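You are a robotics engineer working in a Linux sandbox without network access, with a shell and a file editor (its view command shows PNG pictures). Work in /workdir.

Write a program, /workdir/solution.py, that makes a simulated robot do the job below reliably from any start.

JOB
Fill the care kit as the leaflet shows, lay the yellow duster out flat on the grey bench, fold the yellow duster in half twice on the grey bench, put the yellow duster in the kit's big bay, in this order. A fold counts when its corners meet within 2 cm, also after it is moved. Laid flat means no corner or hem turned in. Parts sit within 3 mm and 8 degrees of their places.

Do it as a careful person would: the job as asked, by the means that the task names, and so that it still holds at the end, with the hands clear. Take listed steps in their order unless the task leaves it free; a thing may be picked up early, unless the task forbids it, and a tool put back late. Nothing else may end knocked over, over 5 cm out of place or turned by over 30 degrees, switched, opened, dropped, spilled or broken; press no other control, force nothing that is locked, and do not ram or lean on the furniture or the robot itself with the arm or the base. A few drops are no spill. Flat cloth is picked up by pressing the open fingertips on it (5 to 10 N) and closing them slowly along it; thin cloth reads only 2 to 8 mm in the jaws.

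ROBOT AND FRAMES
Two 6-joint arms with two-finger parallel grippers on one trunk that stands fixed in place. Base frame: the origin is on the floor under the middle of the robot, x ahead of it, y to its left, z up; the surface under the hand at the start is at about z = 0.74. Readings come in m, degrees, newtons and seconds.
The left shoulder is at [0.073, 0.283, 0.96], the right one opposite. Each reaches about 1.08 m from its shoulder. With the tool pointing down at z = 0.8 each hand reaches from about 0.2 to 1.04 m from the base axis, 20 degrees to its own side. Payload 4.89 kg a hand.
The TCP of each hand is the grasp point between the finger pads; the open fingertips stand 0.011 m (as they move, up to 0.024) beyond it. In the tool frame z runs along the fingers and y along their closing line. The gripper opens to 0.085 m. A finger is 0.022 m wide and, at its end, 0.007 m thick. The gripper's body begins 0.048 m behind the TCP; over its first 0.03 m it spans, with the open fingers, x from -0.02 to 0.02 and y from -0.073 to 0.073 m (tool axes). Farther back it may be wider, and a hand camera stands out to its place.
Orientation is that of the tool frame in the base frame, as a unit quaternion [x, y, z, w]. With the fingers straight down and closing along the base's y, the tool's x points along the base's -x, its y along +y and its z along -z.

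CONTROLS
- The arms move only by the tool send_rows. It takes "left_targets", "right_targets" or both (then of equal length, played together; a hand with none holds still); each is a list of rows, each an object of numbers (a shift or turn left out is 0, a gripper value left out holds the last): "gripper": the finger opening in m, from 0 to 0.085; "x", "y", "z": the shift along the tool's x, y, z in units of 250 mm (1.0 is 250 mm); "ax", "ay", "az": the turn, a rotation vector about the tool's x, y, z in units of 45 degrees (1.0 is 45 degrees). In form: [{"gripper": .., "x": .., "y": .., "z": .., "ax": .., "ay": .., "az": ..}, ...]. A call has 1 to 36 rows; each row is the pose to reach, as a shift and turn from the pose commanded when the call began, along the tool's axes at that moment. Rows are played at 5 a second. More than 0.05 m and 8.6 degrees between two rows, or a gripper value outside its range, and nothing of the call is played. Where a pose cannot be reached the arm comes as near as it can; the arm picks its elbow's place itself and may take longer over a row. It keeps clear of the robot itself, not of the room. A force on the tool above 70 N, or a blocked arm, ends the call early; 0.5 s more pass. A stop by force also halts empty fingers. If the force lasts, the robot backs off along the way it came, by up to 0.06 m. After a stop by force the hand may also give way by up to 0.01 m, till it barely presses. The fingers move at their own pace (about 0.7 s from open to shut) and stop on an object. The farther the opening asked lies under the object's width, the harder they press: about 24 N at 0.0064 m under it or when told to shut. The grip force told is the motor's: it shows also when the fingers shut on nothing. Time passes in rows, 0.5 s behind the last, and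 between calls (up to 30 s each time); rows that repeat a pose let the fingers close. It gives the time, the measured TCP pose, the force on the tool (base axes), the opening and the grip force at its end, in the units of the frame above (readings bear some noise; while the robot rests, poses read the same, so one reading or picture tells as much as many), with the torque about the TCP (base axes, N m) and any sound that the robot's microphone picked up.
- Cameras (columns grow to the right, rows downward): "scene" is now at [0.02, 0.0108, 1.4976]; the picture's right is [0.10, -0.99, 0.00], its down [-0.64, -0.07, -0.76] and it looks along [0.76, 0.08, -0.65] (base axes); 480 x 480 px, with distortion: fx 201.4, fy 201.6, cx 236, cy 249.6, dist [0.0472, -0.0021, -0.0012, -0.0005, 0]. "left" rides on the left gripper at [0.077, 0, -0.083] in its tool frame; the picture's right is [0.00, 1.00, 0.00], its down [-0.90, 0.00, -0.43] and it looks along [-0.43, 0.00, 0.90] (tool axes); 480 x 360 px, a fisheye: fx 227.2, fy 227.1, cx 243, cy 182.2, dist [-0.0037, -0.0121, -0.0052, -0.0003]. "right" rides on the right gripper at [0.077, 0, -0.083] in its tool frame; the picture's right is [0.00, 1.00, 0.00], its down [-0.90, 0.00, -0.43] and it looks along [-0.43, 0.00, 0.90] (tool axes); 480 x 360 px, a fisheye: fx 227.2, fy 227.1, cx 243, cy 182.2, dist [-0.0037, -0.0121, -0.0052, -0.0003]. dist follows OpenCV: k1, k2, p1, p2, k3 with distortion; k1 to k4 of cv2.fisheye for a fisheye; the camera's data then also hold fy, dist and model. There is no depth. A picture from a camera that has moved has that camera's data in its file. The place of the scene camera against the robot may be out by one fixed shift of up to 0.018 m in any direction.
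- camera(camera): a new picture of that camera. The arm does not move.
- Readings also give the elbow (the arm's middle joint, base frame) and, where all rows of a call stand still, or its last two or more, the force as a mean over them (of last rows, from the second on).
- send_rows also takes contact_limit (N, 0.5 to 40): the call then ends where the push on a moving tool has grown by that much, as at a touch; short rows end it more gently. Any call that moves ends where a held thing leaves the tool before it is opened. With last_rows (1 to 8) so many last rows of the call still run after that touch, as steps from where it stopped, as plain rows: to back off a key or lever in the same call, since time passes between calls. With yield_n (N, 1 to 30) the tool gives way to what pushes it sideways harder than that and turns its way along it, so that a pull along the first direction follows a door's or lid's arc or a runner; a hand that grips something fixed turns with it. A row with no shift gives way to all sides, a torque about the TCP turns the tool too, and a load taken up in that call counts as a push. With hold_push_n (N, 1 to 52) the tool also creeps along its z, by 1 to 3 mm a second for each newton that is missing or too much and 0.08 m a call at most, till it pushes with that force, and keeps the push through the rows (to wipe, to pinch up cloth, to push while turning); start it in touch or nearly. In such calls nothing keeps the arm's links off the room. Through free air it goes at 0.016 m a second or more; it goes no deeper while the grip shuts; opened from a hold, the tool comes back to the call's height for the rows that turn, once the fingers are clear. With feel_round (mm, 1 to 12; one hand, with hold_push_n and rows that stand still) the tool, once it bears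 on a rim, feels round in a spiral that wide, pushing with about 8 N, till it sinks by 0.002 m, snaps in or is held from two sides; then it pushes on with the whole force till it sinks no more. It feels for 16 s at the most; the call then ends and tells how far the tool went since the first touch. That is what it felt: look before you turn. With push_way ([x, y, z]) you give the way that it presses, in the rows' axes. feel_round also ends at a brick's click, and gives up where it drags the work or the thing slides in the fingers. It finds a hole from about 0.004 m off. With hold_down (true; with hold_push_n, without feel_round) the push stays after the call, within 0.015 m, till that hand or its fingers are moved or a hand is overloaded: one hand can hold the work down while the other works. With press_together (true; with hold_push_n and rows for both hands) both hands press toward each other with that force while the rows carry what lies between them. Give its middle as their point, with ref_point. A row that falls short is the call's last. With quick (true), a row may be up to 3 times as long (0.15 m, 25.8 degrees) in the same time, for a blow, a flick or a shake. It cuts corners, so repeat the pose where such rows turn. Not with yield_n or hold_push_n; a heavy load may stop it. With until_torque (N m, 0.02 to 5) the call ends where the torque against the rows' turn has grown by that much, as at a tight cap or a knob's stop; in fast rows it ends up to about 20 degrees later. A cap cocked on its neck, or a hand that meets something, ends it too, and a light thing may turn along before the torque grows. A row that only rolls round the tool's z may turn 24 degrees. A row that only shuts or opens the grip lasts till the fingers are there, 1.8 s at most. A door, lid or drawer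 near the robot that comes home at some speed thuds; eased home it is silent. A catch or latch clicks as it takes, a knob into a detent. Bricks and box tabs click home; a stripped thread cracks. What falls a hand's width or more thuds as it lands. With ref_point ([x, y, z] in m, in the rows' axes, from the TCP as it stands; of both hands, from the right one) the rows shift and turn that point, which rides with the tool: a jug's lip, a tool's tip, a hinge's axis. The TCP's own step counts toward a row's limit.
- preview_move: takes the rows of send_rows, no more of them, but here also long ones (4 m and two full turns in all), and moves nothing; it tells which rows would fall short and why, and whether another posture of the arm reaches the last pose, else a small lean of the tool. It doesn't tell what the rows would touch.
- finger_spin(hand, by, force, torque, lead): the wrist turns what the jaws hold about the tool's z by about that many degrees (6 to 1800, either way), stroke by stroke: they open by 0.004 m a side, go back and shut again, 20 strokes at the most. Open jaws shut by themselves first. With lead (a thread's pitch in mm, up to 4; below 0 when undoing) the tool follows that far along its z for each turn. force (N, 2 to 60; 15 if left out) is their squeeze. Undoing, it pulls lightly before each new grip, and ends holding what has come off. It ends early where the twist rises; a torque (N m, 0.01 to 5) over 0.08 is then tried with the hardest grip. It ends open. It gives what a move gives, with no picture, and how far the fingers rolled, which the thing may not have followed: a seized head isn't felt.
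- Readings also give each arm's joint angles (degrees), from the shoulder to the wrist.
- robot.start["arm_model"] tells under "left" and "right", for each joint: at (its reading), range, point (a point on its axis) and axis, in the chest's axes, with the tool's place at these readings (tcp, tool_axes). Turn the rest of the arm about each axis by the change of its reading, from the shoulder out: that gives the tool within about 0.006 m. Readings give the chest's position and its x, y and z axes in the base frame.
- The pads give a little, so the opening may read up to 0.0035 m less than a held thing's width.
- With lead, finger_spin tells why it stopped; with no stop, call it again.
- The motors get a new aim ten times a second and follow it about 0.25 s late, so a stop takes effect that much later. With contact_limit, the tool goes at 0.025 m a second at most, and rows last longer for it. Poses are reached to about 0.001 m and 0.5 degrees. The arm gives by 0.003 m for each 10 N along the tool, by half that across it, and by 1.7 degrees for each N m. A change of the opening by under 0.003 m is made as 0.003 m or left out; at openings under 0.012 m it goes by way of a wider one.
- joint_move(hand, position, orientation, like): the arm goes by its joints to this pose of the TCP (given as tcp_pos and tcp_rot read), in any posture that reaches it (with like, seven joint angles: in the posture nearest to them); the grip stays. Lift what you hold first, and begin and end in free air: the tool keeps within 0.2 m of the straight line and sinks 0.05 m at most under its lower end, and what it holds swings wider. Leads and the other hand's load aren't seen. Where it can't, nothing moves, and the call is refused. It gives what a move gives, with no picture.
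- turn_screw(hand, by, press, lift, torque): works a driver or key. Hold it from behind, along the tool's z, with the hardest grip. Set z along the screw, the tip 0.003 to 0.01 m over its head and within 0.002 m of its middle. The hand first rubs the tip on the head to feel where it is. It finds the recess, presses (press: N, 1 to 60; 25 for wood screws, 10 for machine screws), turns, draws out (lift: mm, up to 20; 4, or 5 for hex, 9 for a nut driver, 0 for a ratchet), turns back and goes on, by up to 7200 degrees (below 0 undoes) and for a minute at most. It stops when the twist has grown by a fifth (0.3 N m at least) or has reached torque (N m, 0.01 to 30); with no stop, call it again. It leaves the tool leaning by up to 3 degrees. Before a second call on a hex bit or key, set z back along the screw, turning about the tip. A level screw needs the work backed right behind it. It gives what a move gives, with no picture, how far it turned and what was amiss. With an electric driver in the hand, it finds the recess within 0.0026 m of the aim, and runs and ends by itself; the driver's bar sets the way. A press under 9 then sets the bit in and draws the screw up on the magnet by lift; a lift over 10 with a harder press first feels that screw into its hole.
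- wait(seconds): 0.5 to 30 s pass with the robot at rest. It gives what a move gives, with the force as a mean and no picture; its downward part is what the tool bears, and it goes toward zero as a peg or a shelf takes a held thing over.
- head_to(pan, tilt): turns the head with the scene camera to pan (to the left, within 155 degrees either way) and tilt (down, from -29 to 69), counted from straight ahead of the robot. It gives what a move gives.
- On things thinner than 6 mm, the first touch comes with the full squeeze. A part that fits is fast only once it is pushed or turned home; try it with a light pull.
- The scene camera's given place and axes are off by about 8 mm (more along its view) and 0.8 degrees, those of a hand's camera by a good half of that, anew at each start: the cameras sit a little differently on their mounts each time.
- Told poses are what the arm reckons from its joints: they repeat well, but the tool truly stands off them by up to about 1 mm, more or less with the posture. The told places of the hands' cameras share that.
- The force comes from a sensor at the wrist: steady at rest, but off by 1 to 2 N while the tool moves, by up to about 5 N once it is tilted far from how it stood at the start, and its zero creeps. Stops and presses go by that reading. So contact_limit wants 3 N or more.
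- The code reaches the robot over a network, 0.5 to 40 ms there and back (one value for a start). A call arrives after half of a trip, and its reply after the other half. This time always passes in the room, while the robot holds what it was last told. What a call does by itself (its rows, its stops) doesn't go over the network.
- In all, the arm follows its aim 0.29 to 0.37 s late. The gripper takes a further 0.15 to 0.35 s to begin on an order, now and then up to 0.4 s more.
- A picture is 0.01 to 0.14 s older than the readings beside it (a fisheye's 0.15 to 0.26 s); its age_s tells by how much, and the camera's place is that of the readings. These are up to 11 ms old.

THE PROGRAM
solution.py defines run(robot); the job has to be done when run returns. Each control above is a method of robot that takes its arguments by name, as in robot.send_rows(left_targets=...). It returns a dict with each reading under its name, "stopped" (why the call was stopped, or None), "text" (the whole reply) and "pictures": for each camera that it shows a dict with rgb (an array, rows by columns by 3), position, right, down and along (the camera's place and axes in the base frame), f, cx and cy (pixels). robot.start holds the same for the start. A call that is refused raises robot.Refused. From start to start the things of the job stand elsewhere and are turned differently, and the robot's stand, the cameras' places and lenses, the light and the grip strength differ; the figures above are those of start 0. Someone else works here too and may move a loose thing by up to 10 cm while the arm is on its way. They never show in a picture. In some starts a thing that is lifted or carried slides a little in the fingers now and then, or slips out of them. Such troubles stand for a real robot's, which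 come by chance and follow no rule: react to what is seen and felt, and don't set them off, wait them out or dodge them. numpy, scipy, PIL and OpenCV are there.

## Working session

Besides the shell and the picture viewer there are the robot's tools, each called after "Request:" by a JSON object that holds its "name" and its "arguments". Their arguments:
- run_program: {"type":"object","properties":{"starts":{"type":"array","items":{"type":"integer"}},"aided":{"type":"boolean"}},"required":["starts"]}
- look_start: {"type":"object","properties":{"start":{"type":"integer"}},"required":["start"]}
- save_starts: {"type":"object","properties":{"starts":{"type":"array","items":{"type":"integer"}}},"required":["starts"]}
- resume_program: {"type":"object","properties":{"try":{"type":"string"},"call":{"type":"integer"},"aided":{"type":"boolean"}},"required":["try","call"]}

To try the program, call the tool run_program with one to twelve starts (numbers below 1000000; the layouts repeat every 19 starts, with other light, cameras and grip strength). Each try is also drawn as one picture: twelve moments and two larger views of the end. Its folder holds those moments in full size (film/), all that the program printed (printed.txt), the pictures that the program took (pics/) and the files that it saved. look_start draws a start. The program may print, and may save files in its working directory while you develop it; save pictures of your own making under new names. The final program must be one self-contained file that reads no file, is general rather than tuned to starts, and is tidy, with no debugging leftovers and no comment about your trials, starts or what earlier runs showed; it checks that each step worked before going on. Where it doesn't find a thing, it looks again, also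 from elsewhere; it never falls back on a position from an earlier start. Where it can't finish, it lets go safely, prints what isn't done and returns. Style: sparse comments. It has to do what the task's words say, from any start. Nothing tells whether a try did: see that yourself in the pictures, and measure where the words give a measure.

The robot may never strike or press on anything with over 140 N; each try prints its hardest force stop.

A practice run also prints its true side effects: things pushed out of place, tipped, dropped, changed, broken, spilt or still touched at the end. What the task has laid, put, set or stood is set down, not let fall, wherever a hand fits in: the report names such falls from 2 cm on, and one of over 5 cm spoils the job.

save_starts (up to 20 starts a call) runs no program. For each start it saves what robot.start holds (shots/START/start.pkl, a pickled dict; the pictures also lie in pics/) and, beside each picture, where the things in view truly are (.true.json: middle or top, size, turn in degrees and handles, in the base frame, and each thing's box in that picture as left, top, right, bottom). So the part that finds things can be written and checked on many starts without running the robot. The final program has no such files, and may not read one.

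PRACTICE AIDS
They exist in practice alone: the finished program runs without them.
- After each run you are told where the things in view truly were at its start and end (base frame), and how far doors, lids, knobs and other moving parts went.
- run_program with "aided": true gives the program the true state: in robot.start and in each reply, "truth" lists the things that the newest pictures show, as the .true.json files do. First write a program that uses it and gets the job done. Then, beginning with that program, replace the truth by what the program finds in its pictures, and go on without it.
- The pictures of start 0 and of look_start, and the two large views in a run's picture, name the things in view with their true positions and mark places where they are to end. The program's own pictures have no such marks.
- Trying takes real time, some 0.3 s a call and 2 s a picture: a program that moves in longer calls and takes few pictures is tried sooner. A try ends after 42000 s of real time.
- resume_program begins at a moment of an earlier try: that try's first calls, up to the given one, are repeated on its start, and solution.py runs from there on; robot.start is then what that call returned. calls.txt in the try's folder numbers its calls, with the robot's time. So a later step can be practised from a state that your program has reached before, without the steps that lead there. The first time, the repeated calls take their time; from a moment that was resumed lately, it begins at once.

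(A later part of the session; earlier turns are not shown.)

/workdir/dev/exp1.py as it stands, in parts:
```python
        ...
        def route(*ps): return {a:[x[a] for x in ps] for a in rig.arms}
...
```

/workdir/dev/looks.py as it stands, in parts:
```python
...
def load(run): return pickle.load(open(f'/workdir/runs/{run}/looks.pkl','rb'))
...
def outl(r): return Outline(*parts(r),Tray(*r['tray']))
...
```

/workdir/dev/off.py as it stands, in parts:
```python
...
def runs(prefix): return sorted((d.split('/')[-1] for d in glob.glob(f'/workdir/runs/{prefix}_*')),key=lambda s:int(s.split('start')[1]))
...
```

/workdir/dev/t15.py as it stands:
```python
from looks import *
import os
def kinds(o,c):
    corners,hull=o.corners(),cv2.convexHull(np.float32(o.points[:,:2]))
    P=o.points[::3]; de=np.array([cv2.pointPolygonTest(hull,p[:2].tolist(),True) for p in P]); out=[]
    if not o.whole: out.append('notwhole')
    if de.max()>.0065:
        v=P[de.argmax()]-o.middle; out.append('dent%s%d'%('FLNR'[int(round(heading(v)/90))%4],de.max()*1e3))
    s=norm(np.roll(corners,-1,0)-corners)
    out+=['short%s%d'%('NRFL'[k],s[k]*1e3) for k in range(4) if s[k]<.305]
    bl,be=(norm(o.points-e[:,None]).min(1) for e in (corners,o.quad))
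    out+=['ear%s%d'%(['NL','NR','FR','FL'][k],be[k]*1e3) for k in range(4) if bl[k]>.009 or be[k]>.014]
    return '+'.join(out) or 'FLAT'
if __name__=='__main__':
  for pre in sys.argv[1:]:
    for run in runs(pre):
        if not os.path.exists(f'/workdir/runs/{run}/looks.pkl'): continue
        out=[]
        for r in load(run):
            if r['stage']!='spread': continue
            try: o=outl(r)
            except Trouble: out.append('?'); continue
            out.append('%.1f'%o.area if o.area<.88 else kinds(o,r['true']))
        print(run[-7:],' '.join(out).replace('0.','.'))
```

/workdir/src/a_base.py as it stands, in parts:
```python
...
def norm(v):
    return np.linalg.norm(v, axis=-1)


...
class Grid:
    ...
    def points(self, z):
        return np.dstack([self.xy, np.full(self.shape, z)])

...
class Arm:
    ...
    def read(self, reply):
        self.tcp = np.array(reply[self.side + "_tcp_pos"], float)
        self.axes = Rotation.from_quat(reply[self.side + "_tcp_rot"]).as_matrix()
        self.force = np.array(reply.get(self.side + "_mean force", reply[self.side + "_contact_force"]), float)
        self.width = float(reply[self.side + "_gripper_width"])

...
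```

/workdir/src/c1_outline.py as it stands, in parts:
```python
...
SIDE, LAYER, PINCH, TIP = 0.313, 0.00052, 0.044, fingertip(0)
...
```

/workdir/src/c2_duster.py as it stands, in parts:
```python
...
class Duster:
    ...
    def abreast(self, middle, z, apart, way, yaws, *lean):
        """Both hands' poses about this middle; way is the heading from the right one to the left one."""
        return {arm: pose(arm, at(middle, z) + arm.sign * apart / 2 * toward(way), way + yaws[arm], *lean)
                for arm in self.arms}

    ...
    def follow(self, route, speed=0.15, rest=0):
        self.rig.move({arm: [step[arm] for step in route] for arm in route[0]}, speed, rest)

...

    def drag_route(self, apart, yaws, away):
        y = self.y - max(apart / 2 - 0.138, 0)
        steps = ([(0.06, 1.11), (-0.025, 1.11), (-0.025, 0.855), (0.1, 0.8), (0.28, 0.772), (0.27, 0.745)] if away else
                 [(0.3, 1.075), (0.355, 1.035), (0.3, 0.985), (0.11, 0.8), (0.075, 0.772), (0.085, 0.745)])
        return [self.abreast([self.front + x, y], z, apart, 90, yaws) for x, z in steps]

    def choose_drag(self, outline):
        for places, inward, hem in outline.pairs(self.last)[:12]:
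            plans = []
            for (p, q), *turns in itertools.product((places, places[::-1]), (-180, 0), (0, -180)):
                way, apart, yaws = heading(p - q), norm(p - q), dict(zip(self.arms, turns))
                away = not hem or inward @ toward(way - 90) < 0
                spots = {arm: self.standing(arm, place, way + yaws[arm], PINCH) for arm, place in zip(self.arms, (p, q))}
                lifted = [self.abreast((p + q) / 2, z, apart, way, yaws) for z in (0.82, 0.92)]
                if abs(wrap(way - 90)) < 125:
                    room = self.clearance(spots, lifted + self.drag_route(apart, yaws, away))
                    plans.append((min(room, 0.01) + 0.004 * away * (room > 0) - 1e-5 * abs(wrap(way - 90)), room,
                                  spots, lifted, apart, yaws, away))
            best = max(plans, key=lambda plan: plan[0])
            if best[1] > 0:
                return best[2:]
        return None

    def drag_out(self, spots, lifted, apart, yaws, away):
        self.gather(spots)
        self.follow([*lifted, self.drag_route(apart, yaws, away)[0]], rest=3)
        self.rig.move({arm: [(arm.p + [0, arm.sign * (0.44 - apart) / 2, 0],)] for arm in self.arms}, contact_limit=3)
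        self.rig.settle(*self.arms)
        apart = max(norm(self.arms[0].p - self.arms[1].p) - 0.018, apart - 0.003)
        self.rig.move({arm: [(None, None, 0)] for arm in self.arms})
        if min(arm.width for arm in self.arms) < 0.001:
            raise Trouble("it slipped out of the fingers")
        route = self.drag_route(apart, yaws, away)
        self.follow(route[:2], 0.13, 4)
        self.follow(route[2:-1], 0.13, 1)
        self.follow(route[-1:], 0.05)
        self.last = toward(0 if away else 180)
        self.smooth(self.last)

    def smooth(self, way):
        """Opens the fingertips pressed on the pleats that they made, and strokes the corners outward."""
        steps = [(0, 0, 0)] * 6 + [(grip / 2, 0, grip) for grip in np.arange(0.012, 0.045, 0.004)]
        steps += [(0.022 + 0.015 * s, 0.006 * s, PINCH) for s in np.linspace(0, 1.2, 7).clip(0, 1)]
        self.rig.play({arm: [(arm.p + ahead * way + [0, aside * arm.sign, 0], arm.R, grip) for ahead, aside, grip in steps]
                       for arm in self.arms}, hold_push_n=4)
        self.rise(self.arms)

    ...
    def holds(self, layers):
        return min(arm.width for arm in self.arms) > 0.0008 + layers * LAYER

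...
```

```bash
cd /workdir && python3 - <<'E'
p='src/c2_duster.py'; s=open(p).read()
a=s.index("    def drag_route"); b=s.index("    def choose_drag")
s=s[:a]+'''    def drag_route(self, apart, yaws, away):
        """It hangs, trails over the bench, and comes down with the held hem pointing ahead, so that this lies out."""
        y = self.y - max(apart / 2 - 0.138, 0)
        steps, end, lean = (([(0.06, 1.11), (-0.025, 1.11), (-0.025, 0.855), (0.1, 0.8)], 0.273, -40) if away else
                            ([(0.3, 1.075), (0.355, 1.028), (0.305, 0.985), (0.165, 0.845)], 0.084, 40))
        steps += [(end + 0.007 * np.sign(lean), 0.765, lean), (end, 0.749, lean), (end, 0.745)]
        return [self.abreast([self.front + x, y], z, apart, 90, yaws, *rest) for x, z, *rest in steps]

'''+s[b:]
s=s.replace("apart = max(norm(self.arms[0].p - self.arms[1].p) - 0.018, apart - 0.003)","apart = max(norm(self.arms[0].p - self.arms[1].p) - 0.008, apart + 0.002)")
s=s.replace('''        self.follow(route[2:-1], 0.13, 1)
        self.follow(route[-1:], 0.05)
''','''        self.follow(route[2:-2], 0.13, 1)
        self.follow(route[-2:], 0.05)
''')
s=s.replace("(0.022 + 0.015 * s, 0.006 * s, PINCH)","(0.022 + 0.015 * s, 0.0035 * s, PINCH)")
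open(p,'w').write(s)
E
cd dev; cat > t19.py <<'E'
from t15 import *
for run in runs('091')+runs('087'):
    for k,r in enumerate(load(run)):
        if r['stage']!='spread': continue
        o=outl(r)
        if not o.whole and o.area>.9:
            P=o.points[~o.holds(o.points,o.open)]; print(run,k,len(P),(P.min(0)[:2]-[r['front'],r['tray'][0][1]-.305]).round(3),(P.max(0)[:2]-[r['front'],r['tray'][0][1]-.305]).round(3))
E
python3 t19.py; cat ../src/b5_kit.py
```

```text
091_start100 2 20 [0.28 0.18] [0.299 0.181]
091_start103 6 47 [0.002 0.082] [0.003 0.127]
091_start206 2 186 [ 0.002 -0.16 ] [0.003 0.024]
091_start207 5 317 [ 0.002 -0.18 ] [0.003 0.136]
091_start207 9 67 [0.242 0.181] [0.335 0.182]
091_start207 12 79 [0.242 0.181] [0.32  0.182]
087_start207 7 34 [0.002 0.051] [0.003 0.095]
087_start210 7 209 [ 0.002 -0.074] [0.003 0.133]


# ---------------------------------------------------------------- filling the kit

# The width that the jaws meet, and the heights on the part where its fingertips end from above and cross it aslant.
HOLDS = {"stick": (0.0156, 0.04, 0.052), "brush": (0.0288, 0.056, 0.066), "tin": (0.05, 0.021, 0.026),
         "bottle": (0.034, 0.032, 0.042)}


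class Grasp:
    """A way to take a part: the hand's axes, and how far the fingertips pass the axis at some height on it."""

    def __init__(self, arm, part, R, height, past, play):
        self.arm, self.R, self.height, self.past = arm, R, height, past
        self.width = HOLDS[part.name.split()[-1]][0]
        self.opening = min(OPEN, self.width + 2 * play)
        self.aim(part)

    def aim(self, part):
        self.part = part
        crossing = part.p + part.axis * (self.height - part.height / 2)
        self.p = crossing + self.R[:, 2] * (self.past - fingertip(self.width))

    def after(self, p, spin):
        """The hand's pose that has turned the part by spin and brought its middle to p."""
        return p + spin @ (self.p - self.part.p), spin @ self.R


class Kit:
    def __init__(self, scene):
        self.scene, self.rig = scene, scene.rig
        self.held = self.last = None
        self.doubted, self.failed = [], []

    def fill(self):
        for name in HOLES:
            if name not in self.scene.parts:
                self.seek(name, self.scene.board.p)
        for _ in range(3):
            for name in HOLES:
                if not self.is_home(name):
                    self.bring_home(name)
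            if self.inspect():
                return
        raise Trouble("not all parts sit in the kit")

    def is_home(self, name):
        part = self.scene.parts.get(name)
        if part is None:
            return False
        off = part.p - self.scene.tray.seated(name).p
        return norm(off[:2]) < 0.003 and -0.007 < off[2] < 0.003 and part.axis[2] > 0.993

    def inspect(self):
        """Looks at the tray anew, and at each part in its hole."""
        scene = self.scene
        holes = scene.tray.place((0.08, 0), BENCH)
        views = scene.views(self.rig.left, [(holes, 60, 0.15), (holes, -60, 0.15), (holes + [0.03, 0, 0], 0, 0.15)])
        self.follow_tray(views)
        for name in HOLES:
            if name not in scene.parts or scene.tray.outside(scene.parts[name].p) == 0:
                self.check_hole(name, views)
        return all(map(self.is_home, HOLES))

    def check_hole(self, name, views):
        scene = self.scene
        part = scene.tray.seated(name)
        part.allow(0.002, 0.003, 0.04)
        scene.parts.pop(name, None)
        if part.shows(views, [scene.tray, *scene.others(name)]):
            scene.parts[name] = part

    def follow_tray(self, views, others=()):
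        """Fits the tray to these views, finding it anew if it was moved; tells how far it went."""
        scene, old = self.scene, self.scene.tray
        home = [name for name in HOLES if self.is_home(name)]
        tray = Tray(old.p, heading(old.R[:, 0]))
        fit([tray], views, [*others, *map(old.seated, home)], (0.003, 0.002, 0.001, 0.001))
        if tray.sharp < 0.6:
            tray = Tray.find(views, Grid(old.p - 0.35, old.p + 0.35, 0.004), others)
            if tray is None or tray.sharp < 0.55:
                raise Trouble("the tray is not in sight")
        scene.tray = tray
        scene.parts.update({name: tray.seated(name) for name in home})
        return norm(tray.p - old.p)

    def bring_home(self, name):
        scene = self.scene
        self.last = scene.board.p
        for _ in range(20):
            try:
                if name not in scene.parts:
                    self.seek(name, self.last)
                if self.is_home(name):
                    return
                self.last = scene.parts[name].p
                scene.update(name)
                self.advance(scene.parts[name])
            except Trouble as trouble:
                print("%s: %s" % (name, trouble))
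                if self.held:
                    self.abandon()
                scene.parts.pop(name, None)
            scene.update()
        if not self.is_home(name):
            raise Trouble("the %s is not in the kit" % name)

    def seek(self, name, last):
        """Looks for a part: first where it was last, then all over the bench."""
        scene = self.scene
        if scene.tray.outside(last) < 0.03:
            self.inspect()
        sweep = [at([scene.front + x, y], 0) for x in (0.13, 0.32, 0.5) for y in scene.end - np.arange(0.12, 1.2, 0.25)]
        sweep = [place for place in sweep if scene.leaflet.outside(place) > 0.02]
        found = []
        for place in (last, *sorted(sweep, key=lambda p: norm(p[:2] - last[:2]))):
            if name in scene.parts or any(part.mark > SURE for part in found):
                break
            try:
                found += self.spot(name, place, scene.views(scene.nearest(place), [
                    (place - [0.02, 0, 0], 0, 0.23), (place - [0, 0.03, 0], 70, 0.2), (place + [0, 0.03, 0], -70, 0.2)]))
            except Trouble as trouble:
                print("%s: %s" % (name, trouble))
        if name not in scene.parts:
            if not found:
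                raise Lost("the %s is nowhere to be seen" % name)
            scene.parts[name] = max(found, key=lambda part: part.mark)

    def spot(self, name, place, views):
        """The fair matches for the part round this place; one that is partly covered gets a low mark."""
        scene, found = self.scene, []
        grid = Grid([max(place[0] - 0.25, scene.front - 0.03), place[1] - 0.25], place + 0.25, 0.003)
        for level, aslant in (BENCH + 0.004, False), (Tray.top, False), (BENCH + 0.004, True):
            allowed = ~scene.leaflet.screens(grid.xy) & (aslant | (abs(scene.level(grid.xy) - level) < 0.008))
            for part in search(name, views, grid, scene.others(name), level, aslant, allowed)[:3]:
                scene.seat(part)
                part.mark = part.settle(views, [scene.tray, *scene.others(name)], (0.002, 0.001)) - 0.05 * aslant
                if part.mark > 0.28 and scene.admits(part):
                    found.append(part)
            if any(part.mark > 0.68 for part in found):
                break
        return found

    def advance(self, part):
        """One carry: into its hole if the left hand can do that, else to where and how it serves better."""
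        direct = part.axis[2] > 0.998 and self.choose_direct(part)
        if direct:
            self.take(direct[0])
            return self.insert(direct[1])
        stances = [True] if part.axis[2] > 0.7 else [True, False] if part.axis[2] > -0.7 else [False]
        for upright, anyhow in [(upright, False) for upright in stances] + [(stances[-1], True)]:
            plan = self.choose_stage(part, upright, anyhow)
            if plan:
                grasp, spin, place = plan
                self.take(grasp)
                return self.set_down(spin @ aligning(grasp.part.axis, part.axis), place)
        self.failed = []
        self.scene.duster = self.scene.duster[norm(self.scene.duster - part.p) > 0.11]
        raise Trouble("no hand can take it")

    def grasps(self, part, arm, anyhow=False):
        """The ways to take the part where it is, the best first; anyhow, also those that only get it out."""
        _, tips, crossing = HOLDS[part.name.split()[-1]]
        options = []
        if abs(part.axis[2]) > 0.7:
            upright = part.axis[2] > 0
            pitches = (0, 15) if part.name == "brush" else (0, 15, 30)
            pitches = (-45, -55) if not upright else (-20, 0, 20, 40) if anyhow else pitches
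            for yaw, pitch in itertools.product(range(-180, 180, 15), pitches):
                R = aligning(UP, part.axis * np.sign(part.axis[2])) @ down(yaw, pitch)
                height = tips + 0.0003 * abs(pitch) if upright else part.height / 2
                options.append((R, height, [0] if upright else [0.012, 0], 0.0003 * abs(pitch) + 2e-5 * abs(yaw)))
        else:
            heights = part.height * np.array([0.15, 0.32, 0.5, 0.68, 0.85]) if anyhow else [crossing]
            leans, rolls = ((0, -25, 25), (0, -20, 20)) if anyhow else ((0, 42, 52), (0,))
            for height, lean, roll, side in itertools.product(heights, leans, rolls, (0, 180)):
                R = turn(part.axis, roll) @ turn(np.cross(UP, part.axis), lean) @ down(heading(part.axis) + side)
                cost = anyhow * (0.2 * abs(height - part.height / 2) + 0.0002 * abs(lean) + 0.0004 * abs(roll))
                options.append((R, height, np.arange(min(part.radius, 0.014), -0.003, -0.001), cost))
        grasps = (self.tried(arm, part, *option) for option in options)
        return sorted(filter(None, grasps), key=lambda grasp: -grasp.worth)

    def tried(self, arm, part, R, height, depths, cost):
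        """The deepest and widest grasp of this kind that there is room for."""
        for play in 0.012, 0.008, 0.004:
            deep = (Grasp(arm, part, R, height, past, play) for past in depths)
            grasp = next((g for g in deep if self.scene.headroom(g.p, R, g.width, g.opening) > 0.0015), None)
            if grasp is None:
                continue
            if any(arm is a and norm(grasp.p - p) < 0.012 and norm(rotvec(R.T @ S)) < 0.35 for a, p, S in self.failed):
                return None
            if not (arm.reaches(grasp.p, R) and self.rig.allows(arm, grasp.p - 0.04 * R[:, 2], R)):
                return None
            around, below = self.scene.room(arm, grasp.p, R, grasp.opening)
            if around > 0.002 and below > 0.001:
                grasp.worth = min(around, 0.02) + play - cost + 2 * min(grasp.past, 0.003)
                return grasp
        return None

    def choose(self, grasps, place, axis):
        """The best grasp, and the turn to go with it, that bring the part to this place and axis."""
        best, kinds = None, []
        for grasp in grasps:
            kinds.append(round(20 * grasp.R[:, 2] @ grasp.part.axis + 3 * grasp.R[:, 0] @ grasp.part.axis))
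            if kinds.count(kinds[-1]) > 3:
                continue
            arm = grasp.arm
            tipped = aligning(grasp.part.axis, axis)
            for yaw in range(-180, 180, 15) if axis[2] else [0]:
                spin = turn(UP, yaw) @ tipped
                p, R = grasp.after(place, spin)
                worth = grasp.worth - 6e-5 * abs(arm.roll(p, R)) - 1e-5 * abs(yaw)
                if R[2, 2] > -0.6 or best and worth + 0.02 < best[0]:
                    continue
                if arm.reaches(p + 0.03 * UP, R, 0.008) and self.rig.allows(arm, p - 0.04 * R[:, 2], R):
                    around, below = self.scene.room(arm, p, R, grasp.width + 0.016)
                    worth += min(around, 0.02)
                    if around > 0.004 and below > 0.002 and (not best or worth > best[0]):
                        best = worth, grasp, spin, place
        return best and best[1:]

    def choose_direct(self, part):
        return self.choose(self.grasps(part, self.rig.left), self.scene.tray.seated(part.name).p, UP)

    def free_spots(self, part, margin, arm):
        """Level places with room for the part, which this hand and the left one reach; the handiest first."""
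        scene = self.scene
        xy = Grid([scene.front + 0.06, -0.4], [scene.front + 0.42, 0.5], 0.015).xy.reshape(-1, 2)
        xy = xy[np.ptp(scene.level(xy[:, None] + margin * ring(1, 0.5)[:, :2]), axis=1) == 0]
        xy = xy[(scene.level(xy) < Tray.top) & (norm(xy - self.rig.left.base[:2]) < 0.88) & (norm(xy - arm.base[:2]) < 0.9)]
        free = np.array([norm(scene.cloud[:, :2] - spot).min() for spot in xy])
        cost = (norm(xy - part.p[:2]) + norm(xy - scene.tray.place(HOLES[part.name], 0)[:2])
                - 6 * np.minimum(free, 0.08) + 0.1 * (scene.level(xy) == Board.top))
        spots = []
        for k in np.argsort(cost):
            if free[k] > margin and all(norm(xy[k] - spot[:2]) > 0.045 for spot in (part.p, *spots)):
                spots.append(at(xy[k], scene.level(xy[k])))
        return spots[:20]

    def choose_stage(self, part, upright, anyhow):
        """A plan to put the part down, upright or lying, where the next carry will work."""
        ways = [UP] if upright else [toward(way) for way in (90, -90, 135, -135, 180, 45, -45)]
        for arm in sorted(self.rig.arms, key=lambda arm: norm(arm.base - part.p) - 0.3 * arm.sign):
            grasps = self.grasps(part, arm, anyhow)
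            spots = self.free_spots(part, 0.012 + (part.radius if upright else 0.05), arm) if grasps else []
            for spot, way in itertools.product(spots, ways):
                standing = spot + UP * part.height / 2
                later = Part(part.name, standing if upright else spot + UP * part.radius, way)
                plan = self.choose(grasps, later.p, way)
                if plan and (self.choose_direct(later) if upright else
                             any(self.choose(self.grasps(later, hand), standing, UP) for hand in self.rig.arms)):
                    return plan
        return None

    def take(self, grasp):
        scene, rig, arm, name = self.scene, self.rig, grasp.arm, grasp.part.name
        others = [scene.tray, *scene.others(name)]
        confirmed = any(norm(grasp.part.p - p) < 0.004 for p in self.doubted)
        self.failed.append((arm, grasp.p, grasp.R))
        back = grasp.R[:, 2] * (0.045 if grasp.part.radius > 0.02 else 0.07)
        scene.update()
        scene.travel(arm, grasp.p - back, arm.leaning(grasp.p - back, grasp.R, 0.008), OPEN)
        scene.update(name)
        views = []
        for opening in OPEN, grasp.opening, grasp.opening:
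            views.append(rig.look(arm))
            part = grasp.part.moved(0)
            part.slack = grasp.part.slack
            scene.seat(part)
            if part.shows(views, others) and (confirmed or part.moved(0).shows(views[-1:], others)):
                grasp.aim(part)
            elif not confirmed:
                self.doubted.append(grasp.part.p)
                self.failed.pop()
                raise Trouble("it does not show where it was")
            if opening == OPEN:
                rig.go(arm, grasp.p - 0.6 * back, grasp.R, grasp.opening, rest=1)
            if norm(grasp.p - arm.p) < 0.0012:
                break
            self.held = grasp
            if rig.go(arm, grasp.p, rest=2, contact_limit=6):
                raise Trouble("the hand touched something on its way to it")
        self.held, self.doubted = grasp, []
        rig.go(arm, grip=0, rest=1)
        if not -0.011 < arm.width - grasp.width < 0.003:
            raise Trouble("the jaws did not close on it")
        grasp.p, grasp.R = arm.tcp, arm.axes
        squared = np.eye(3) - np.outer(grasp.R[:, 1], grasp.R[:, 1])
        grasp.part = Part(name, grasp.p + squared @ (grasp.part.p - grasp.p), squared @ grasp.part.axis)
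        del scene.parts[name]
        rig.go(arm, arm.p + 0.012 * UP, speed=0.06)
        self.failed = []

    def carried(self):
        """The held part, where the hand has it now."""
        grasp, arm = self.held, self.held.arm
        spin = arm.R @ grasp.R.T
        return grasp.part.moved(arm.p + spin @ (grasp.part.p - grasp.p) - grasp.part.p, spin)

    def holds(self):
        return self.held.arm.grip == 0 and self.held.arm.width > self.held.width - 0.012

    def lower(self, depth, speed=0.008):
        """Goes down until the part bears on something; tells whether it does."""
        arm = self.held.arm
        stopped = self.rig.go(arm, arm.p - depth * UP, speed=speed, contact_limit=3.5)
        if stopped:
            self.rig.go(arm, rest=1)
        if not self.holds():
            raise Trouble("it slipped out of the hand")
        return bool(stopped)

    def set_down(self, spin, place):
        self.scene.travel(self.held.arm, *self.held.after(place + 0.02 * UP, spin), held=self.carried())
        self.lower(0.032)
        self.let_go()

    def insert(self, spin):
        scene, grasp, arm = self.scene, self.held, self.held.arm
        name = grasp.part.name
        for radius in 3, 5, 7:
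            scene.travel(arm, *grasp.after(scene.tray.seated(name).p + (DEPTH + 0.018) * UP, spin), held=self.carried())
            went = self.follow_tray([self.rig.look(arm)], [self.carried()])
            scene.update(name)
            if went < 0.01 and self.enter(*grasp.after(scene.tray.seated(name).p, spin), radius):
                break
        else:
            print("%s: it does not find its hole" % name)
            return self.set_aside()
        self.let_go()
        view = self.rig.look(arm)
        self.follow_tray([view])
        self.check_hole(name, [view])
        if not self.is_home(name):
            self.inspect()

    def enter(self, p, R, radius):
        """Feels the part into the hole, on whose floor it stands at this pose; tells whether it got there."""
        rig, arm = self.rig, self.held.arm

        def arrived():
            high = arm.tcp[2] - p[2]
            return high < 0.0035 or high < DEPTH - 0.002 and self.looks_seated()

        rig.go(arm, at(p, arm.p[2]), R, rest=1)
        for high, speed in (DEPTH + 0.002, 0.01), (DEPTH - 0.004, 0.004), (-0.004, 0.008):
            if self.lower(arm.p[2] - p[2] - high, speed):
                break
        if arrived():
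            return True
        rig.play({arm: [(arm.p, arm.R, 0)] * 4}, hold_push_n=7, feel_round=radius, push_way=(R.T @ -UP).tolist())
        rig.go(arm, arm.p + 0.002 * UP)
        self.lower(max(arm.p[2] - p[2], 0) + 0.006, 0.005)
        if arrived():
            return True
        rig.go(arm, at(arm.p, p[2] + DEPTH + 0.018), speed=0.03)
        return False

    def looks_seated(self):
        """Whether the held part shows on its hole's floor, rather than higher up."""
        scene, name = self.scene, self.held.part.name
        view = self.rig.look(self.held.arm)
        parts = [scene.tray.seated(name).moved(high * UP) for high in (0, 0.008, DEPTH)]
        for part in parts:
            part.allow(0.001, 0.002, 0.02)
            part.settle([view], [scene.tray, *scene.others(name)], (0.002, 0.001))
        return parts[0].sharp > max([0.5] + [part.sharp for part in parts if part.p[2] > parts[0].p[2] + 0.004])

    def set_aside(self):
        grasp = self.held
        for spot in self.free_spots(self.carried(), 0.012 + grasp.part.radius, grasp.arm):
            plan = self.choose([grasp], spot + UP * grasp.part.height / 2, UP)
            if plan:
                return self.set_down(*plan[1:])
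        raise Trouble("there is no room to set it aside")

    def let_go(self):
        grasp, arm = self.held, self.held.arm
        self.rig.settle(arm)
        self.rig.go(arm, arm.p + UP * np.clip(0.0003 * arm.force[2] - 0.0003, 0, 0.005))
        part = self.carried()
        self.rig.go(arm, grip=min(OPEN, grasp.width + 0.016), rest=1)
        self.held, self.last = None, part.p
        part.p[2] += np.clip(self.scene.level(part.p) - part.rims()[:, 2].min(), -0.016, 0)
        self.scene.seat(part)
        self.scene.parts[part.name] = part
        p = arm.p - arm.R[:, 2] * (0.04 if part.radius > 0.02 else 0.062)
        self.rig.move({arm: [(arm.p - 0.03 * arm.R[:, 2],), (p, arm.leaning(p, arm.R, 0.008)), (None, None, OPEN)]},
                      speed=0.1, rest=1)

    def abandon(self):
        """Puts down whatever is still in the hand, and backs away."""
        arm = self.held.arm
        self.rig.settle(arm)
        self.rig.go(arm, rest=2)
        if self.holds():
            self.lower(np.clip(self.carried().rims()[:, 2].min() - BENCH + 0.01, 0.005, 0.2))
        self.let_go()
```

```bash
cd /workdir && ls src dev | head -100 && wc -l src/*.py && nproc
```

```text
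dev:
__pycache__
a.png
b.png
c2_plough_version.py
c_old.py
cd.py
clothlog.py
col.pkl
cplan.py
cplan2.py
crop.py
cs.py
cz.py
dbg.py
ds.py
exp1.py
exp10.py
exp11.py
exp12.py
exp13.py
exp14.py
exp15.py
exp16.py
exp17.py
exp18.py
exp19.py
exp2.py
exp20.py
exp21.py
exp22.py
exp23.py
exp24.py
exp25.py
exp26.py
exp27.py
exp28.py
exp29.py
exp3.py
exp30.py
exp31.py
exp32.py
exp33.py
exp34.py
exp35.py
exp36.py
exp37.py
exp4.py
exp5.py
exp6.py
exp7.py
exp8.py
exp9.py
expc.py
f1.py
f2.py
fit023.pkl
fl.pkl
fl.py
fl2.py
fs.py
ins.py
kitlog.py
ks.py
lc.py
lean1.py
lean2.py
lib0.py
lick.py
looks.py
mk.sh
moved.py
nextpar.py
nth.sh
off.py
par.py
ph.py
ph1.py
ph2.py
ph3.py
pic.py
plan.py
queue.txt
replay.py
resumed.py
sheet.py
shovel.py
side.py
side2.py
sn.py
snaphooks.py
solution_059.py
solution_085.py
src_053
src_085
st.py
st2.py
sv.py
t.py
t1.txt
   388 src/a_base.py
    79 src/b1_fit.py
   199 src/b2_parts.py
   127 src/b3_tray.py
   197 src/b4_scene.py
   398 src/b5_kit.py
   137 src/c1_outline.py
   428 src/c2_duster.py
    25 src/d_run.py
  1978 total
2
```

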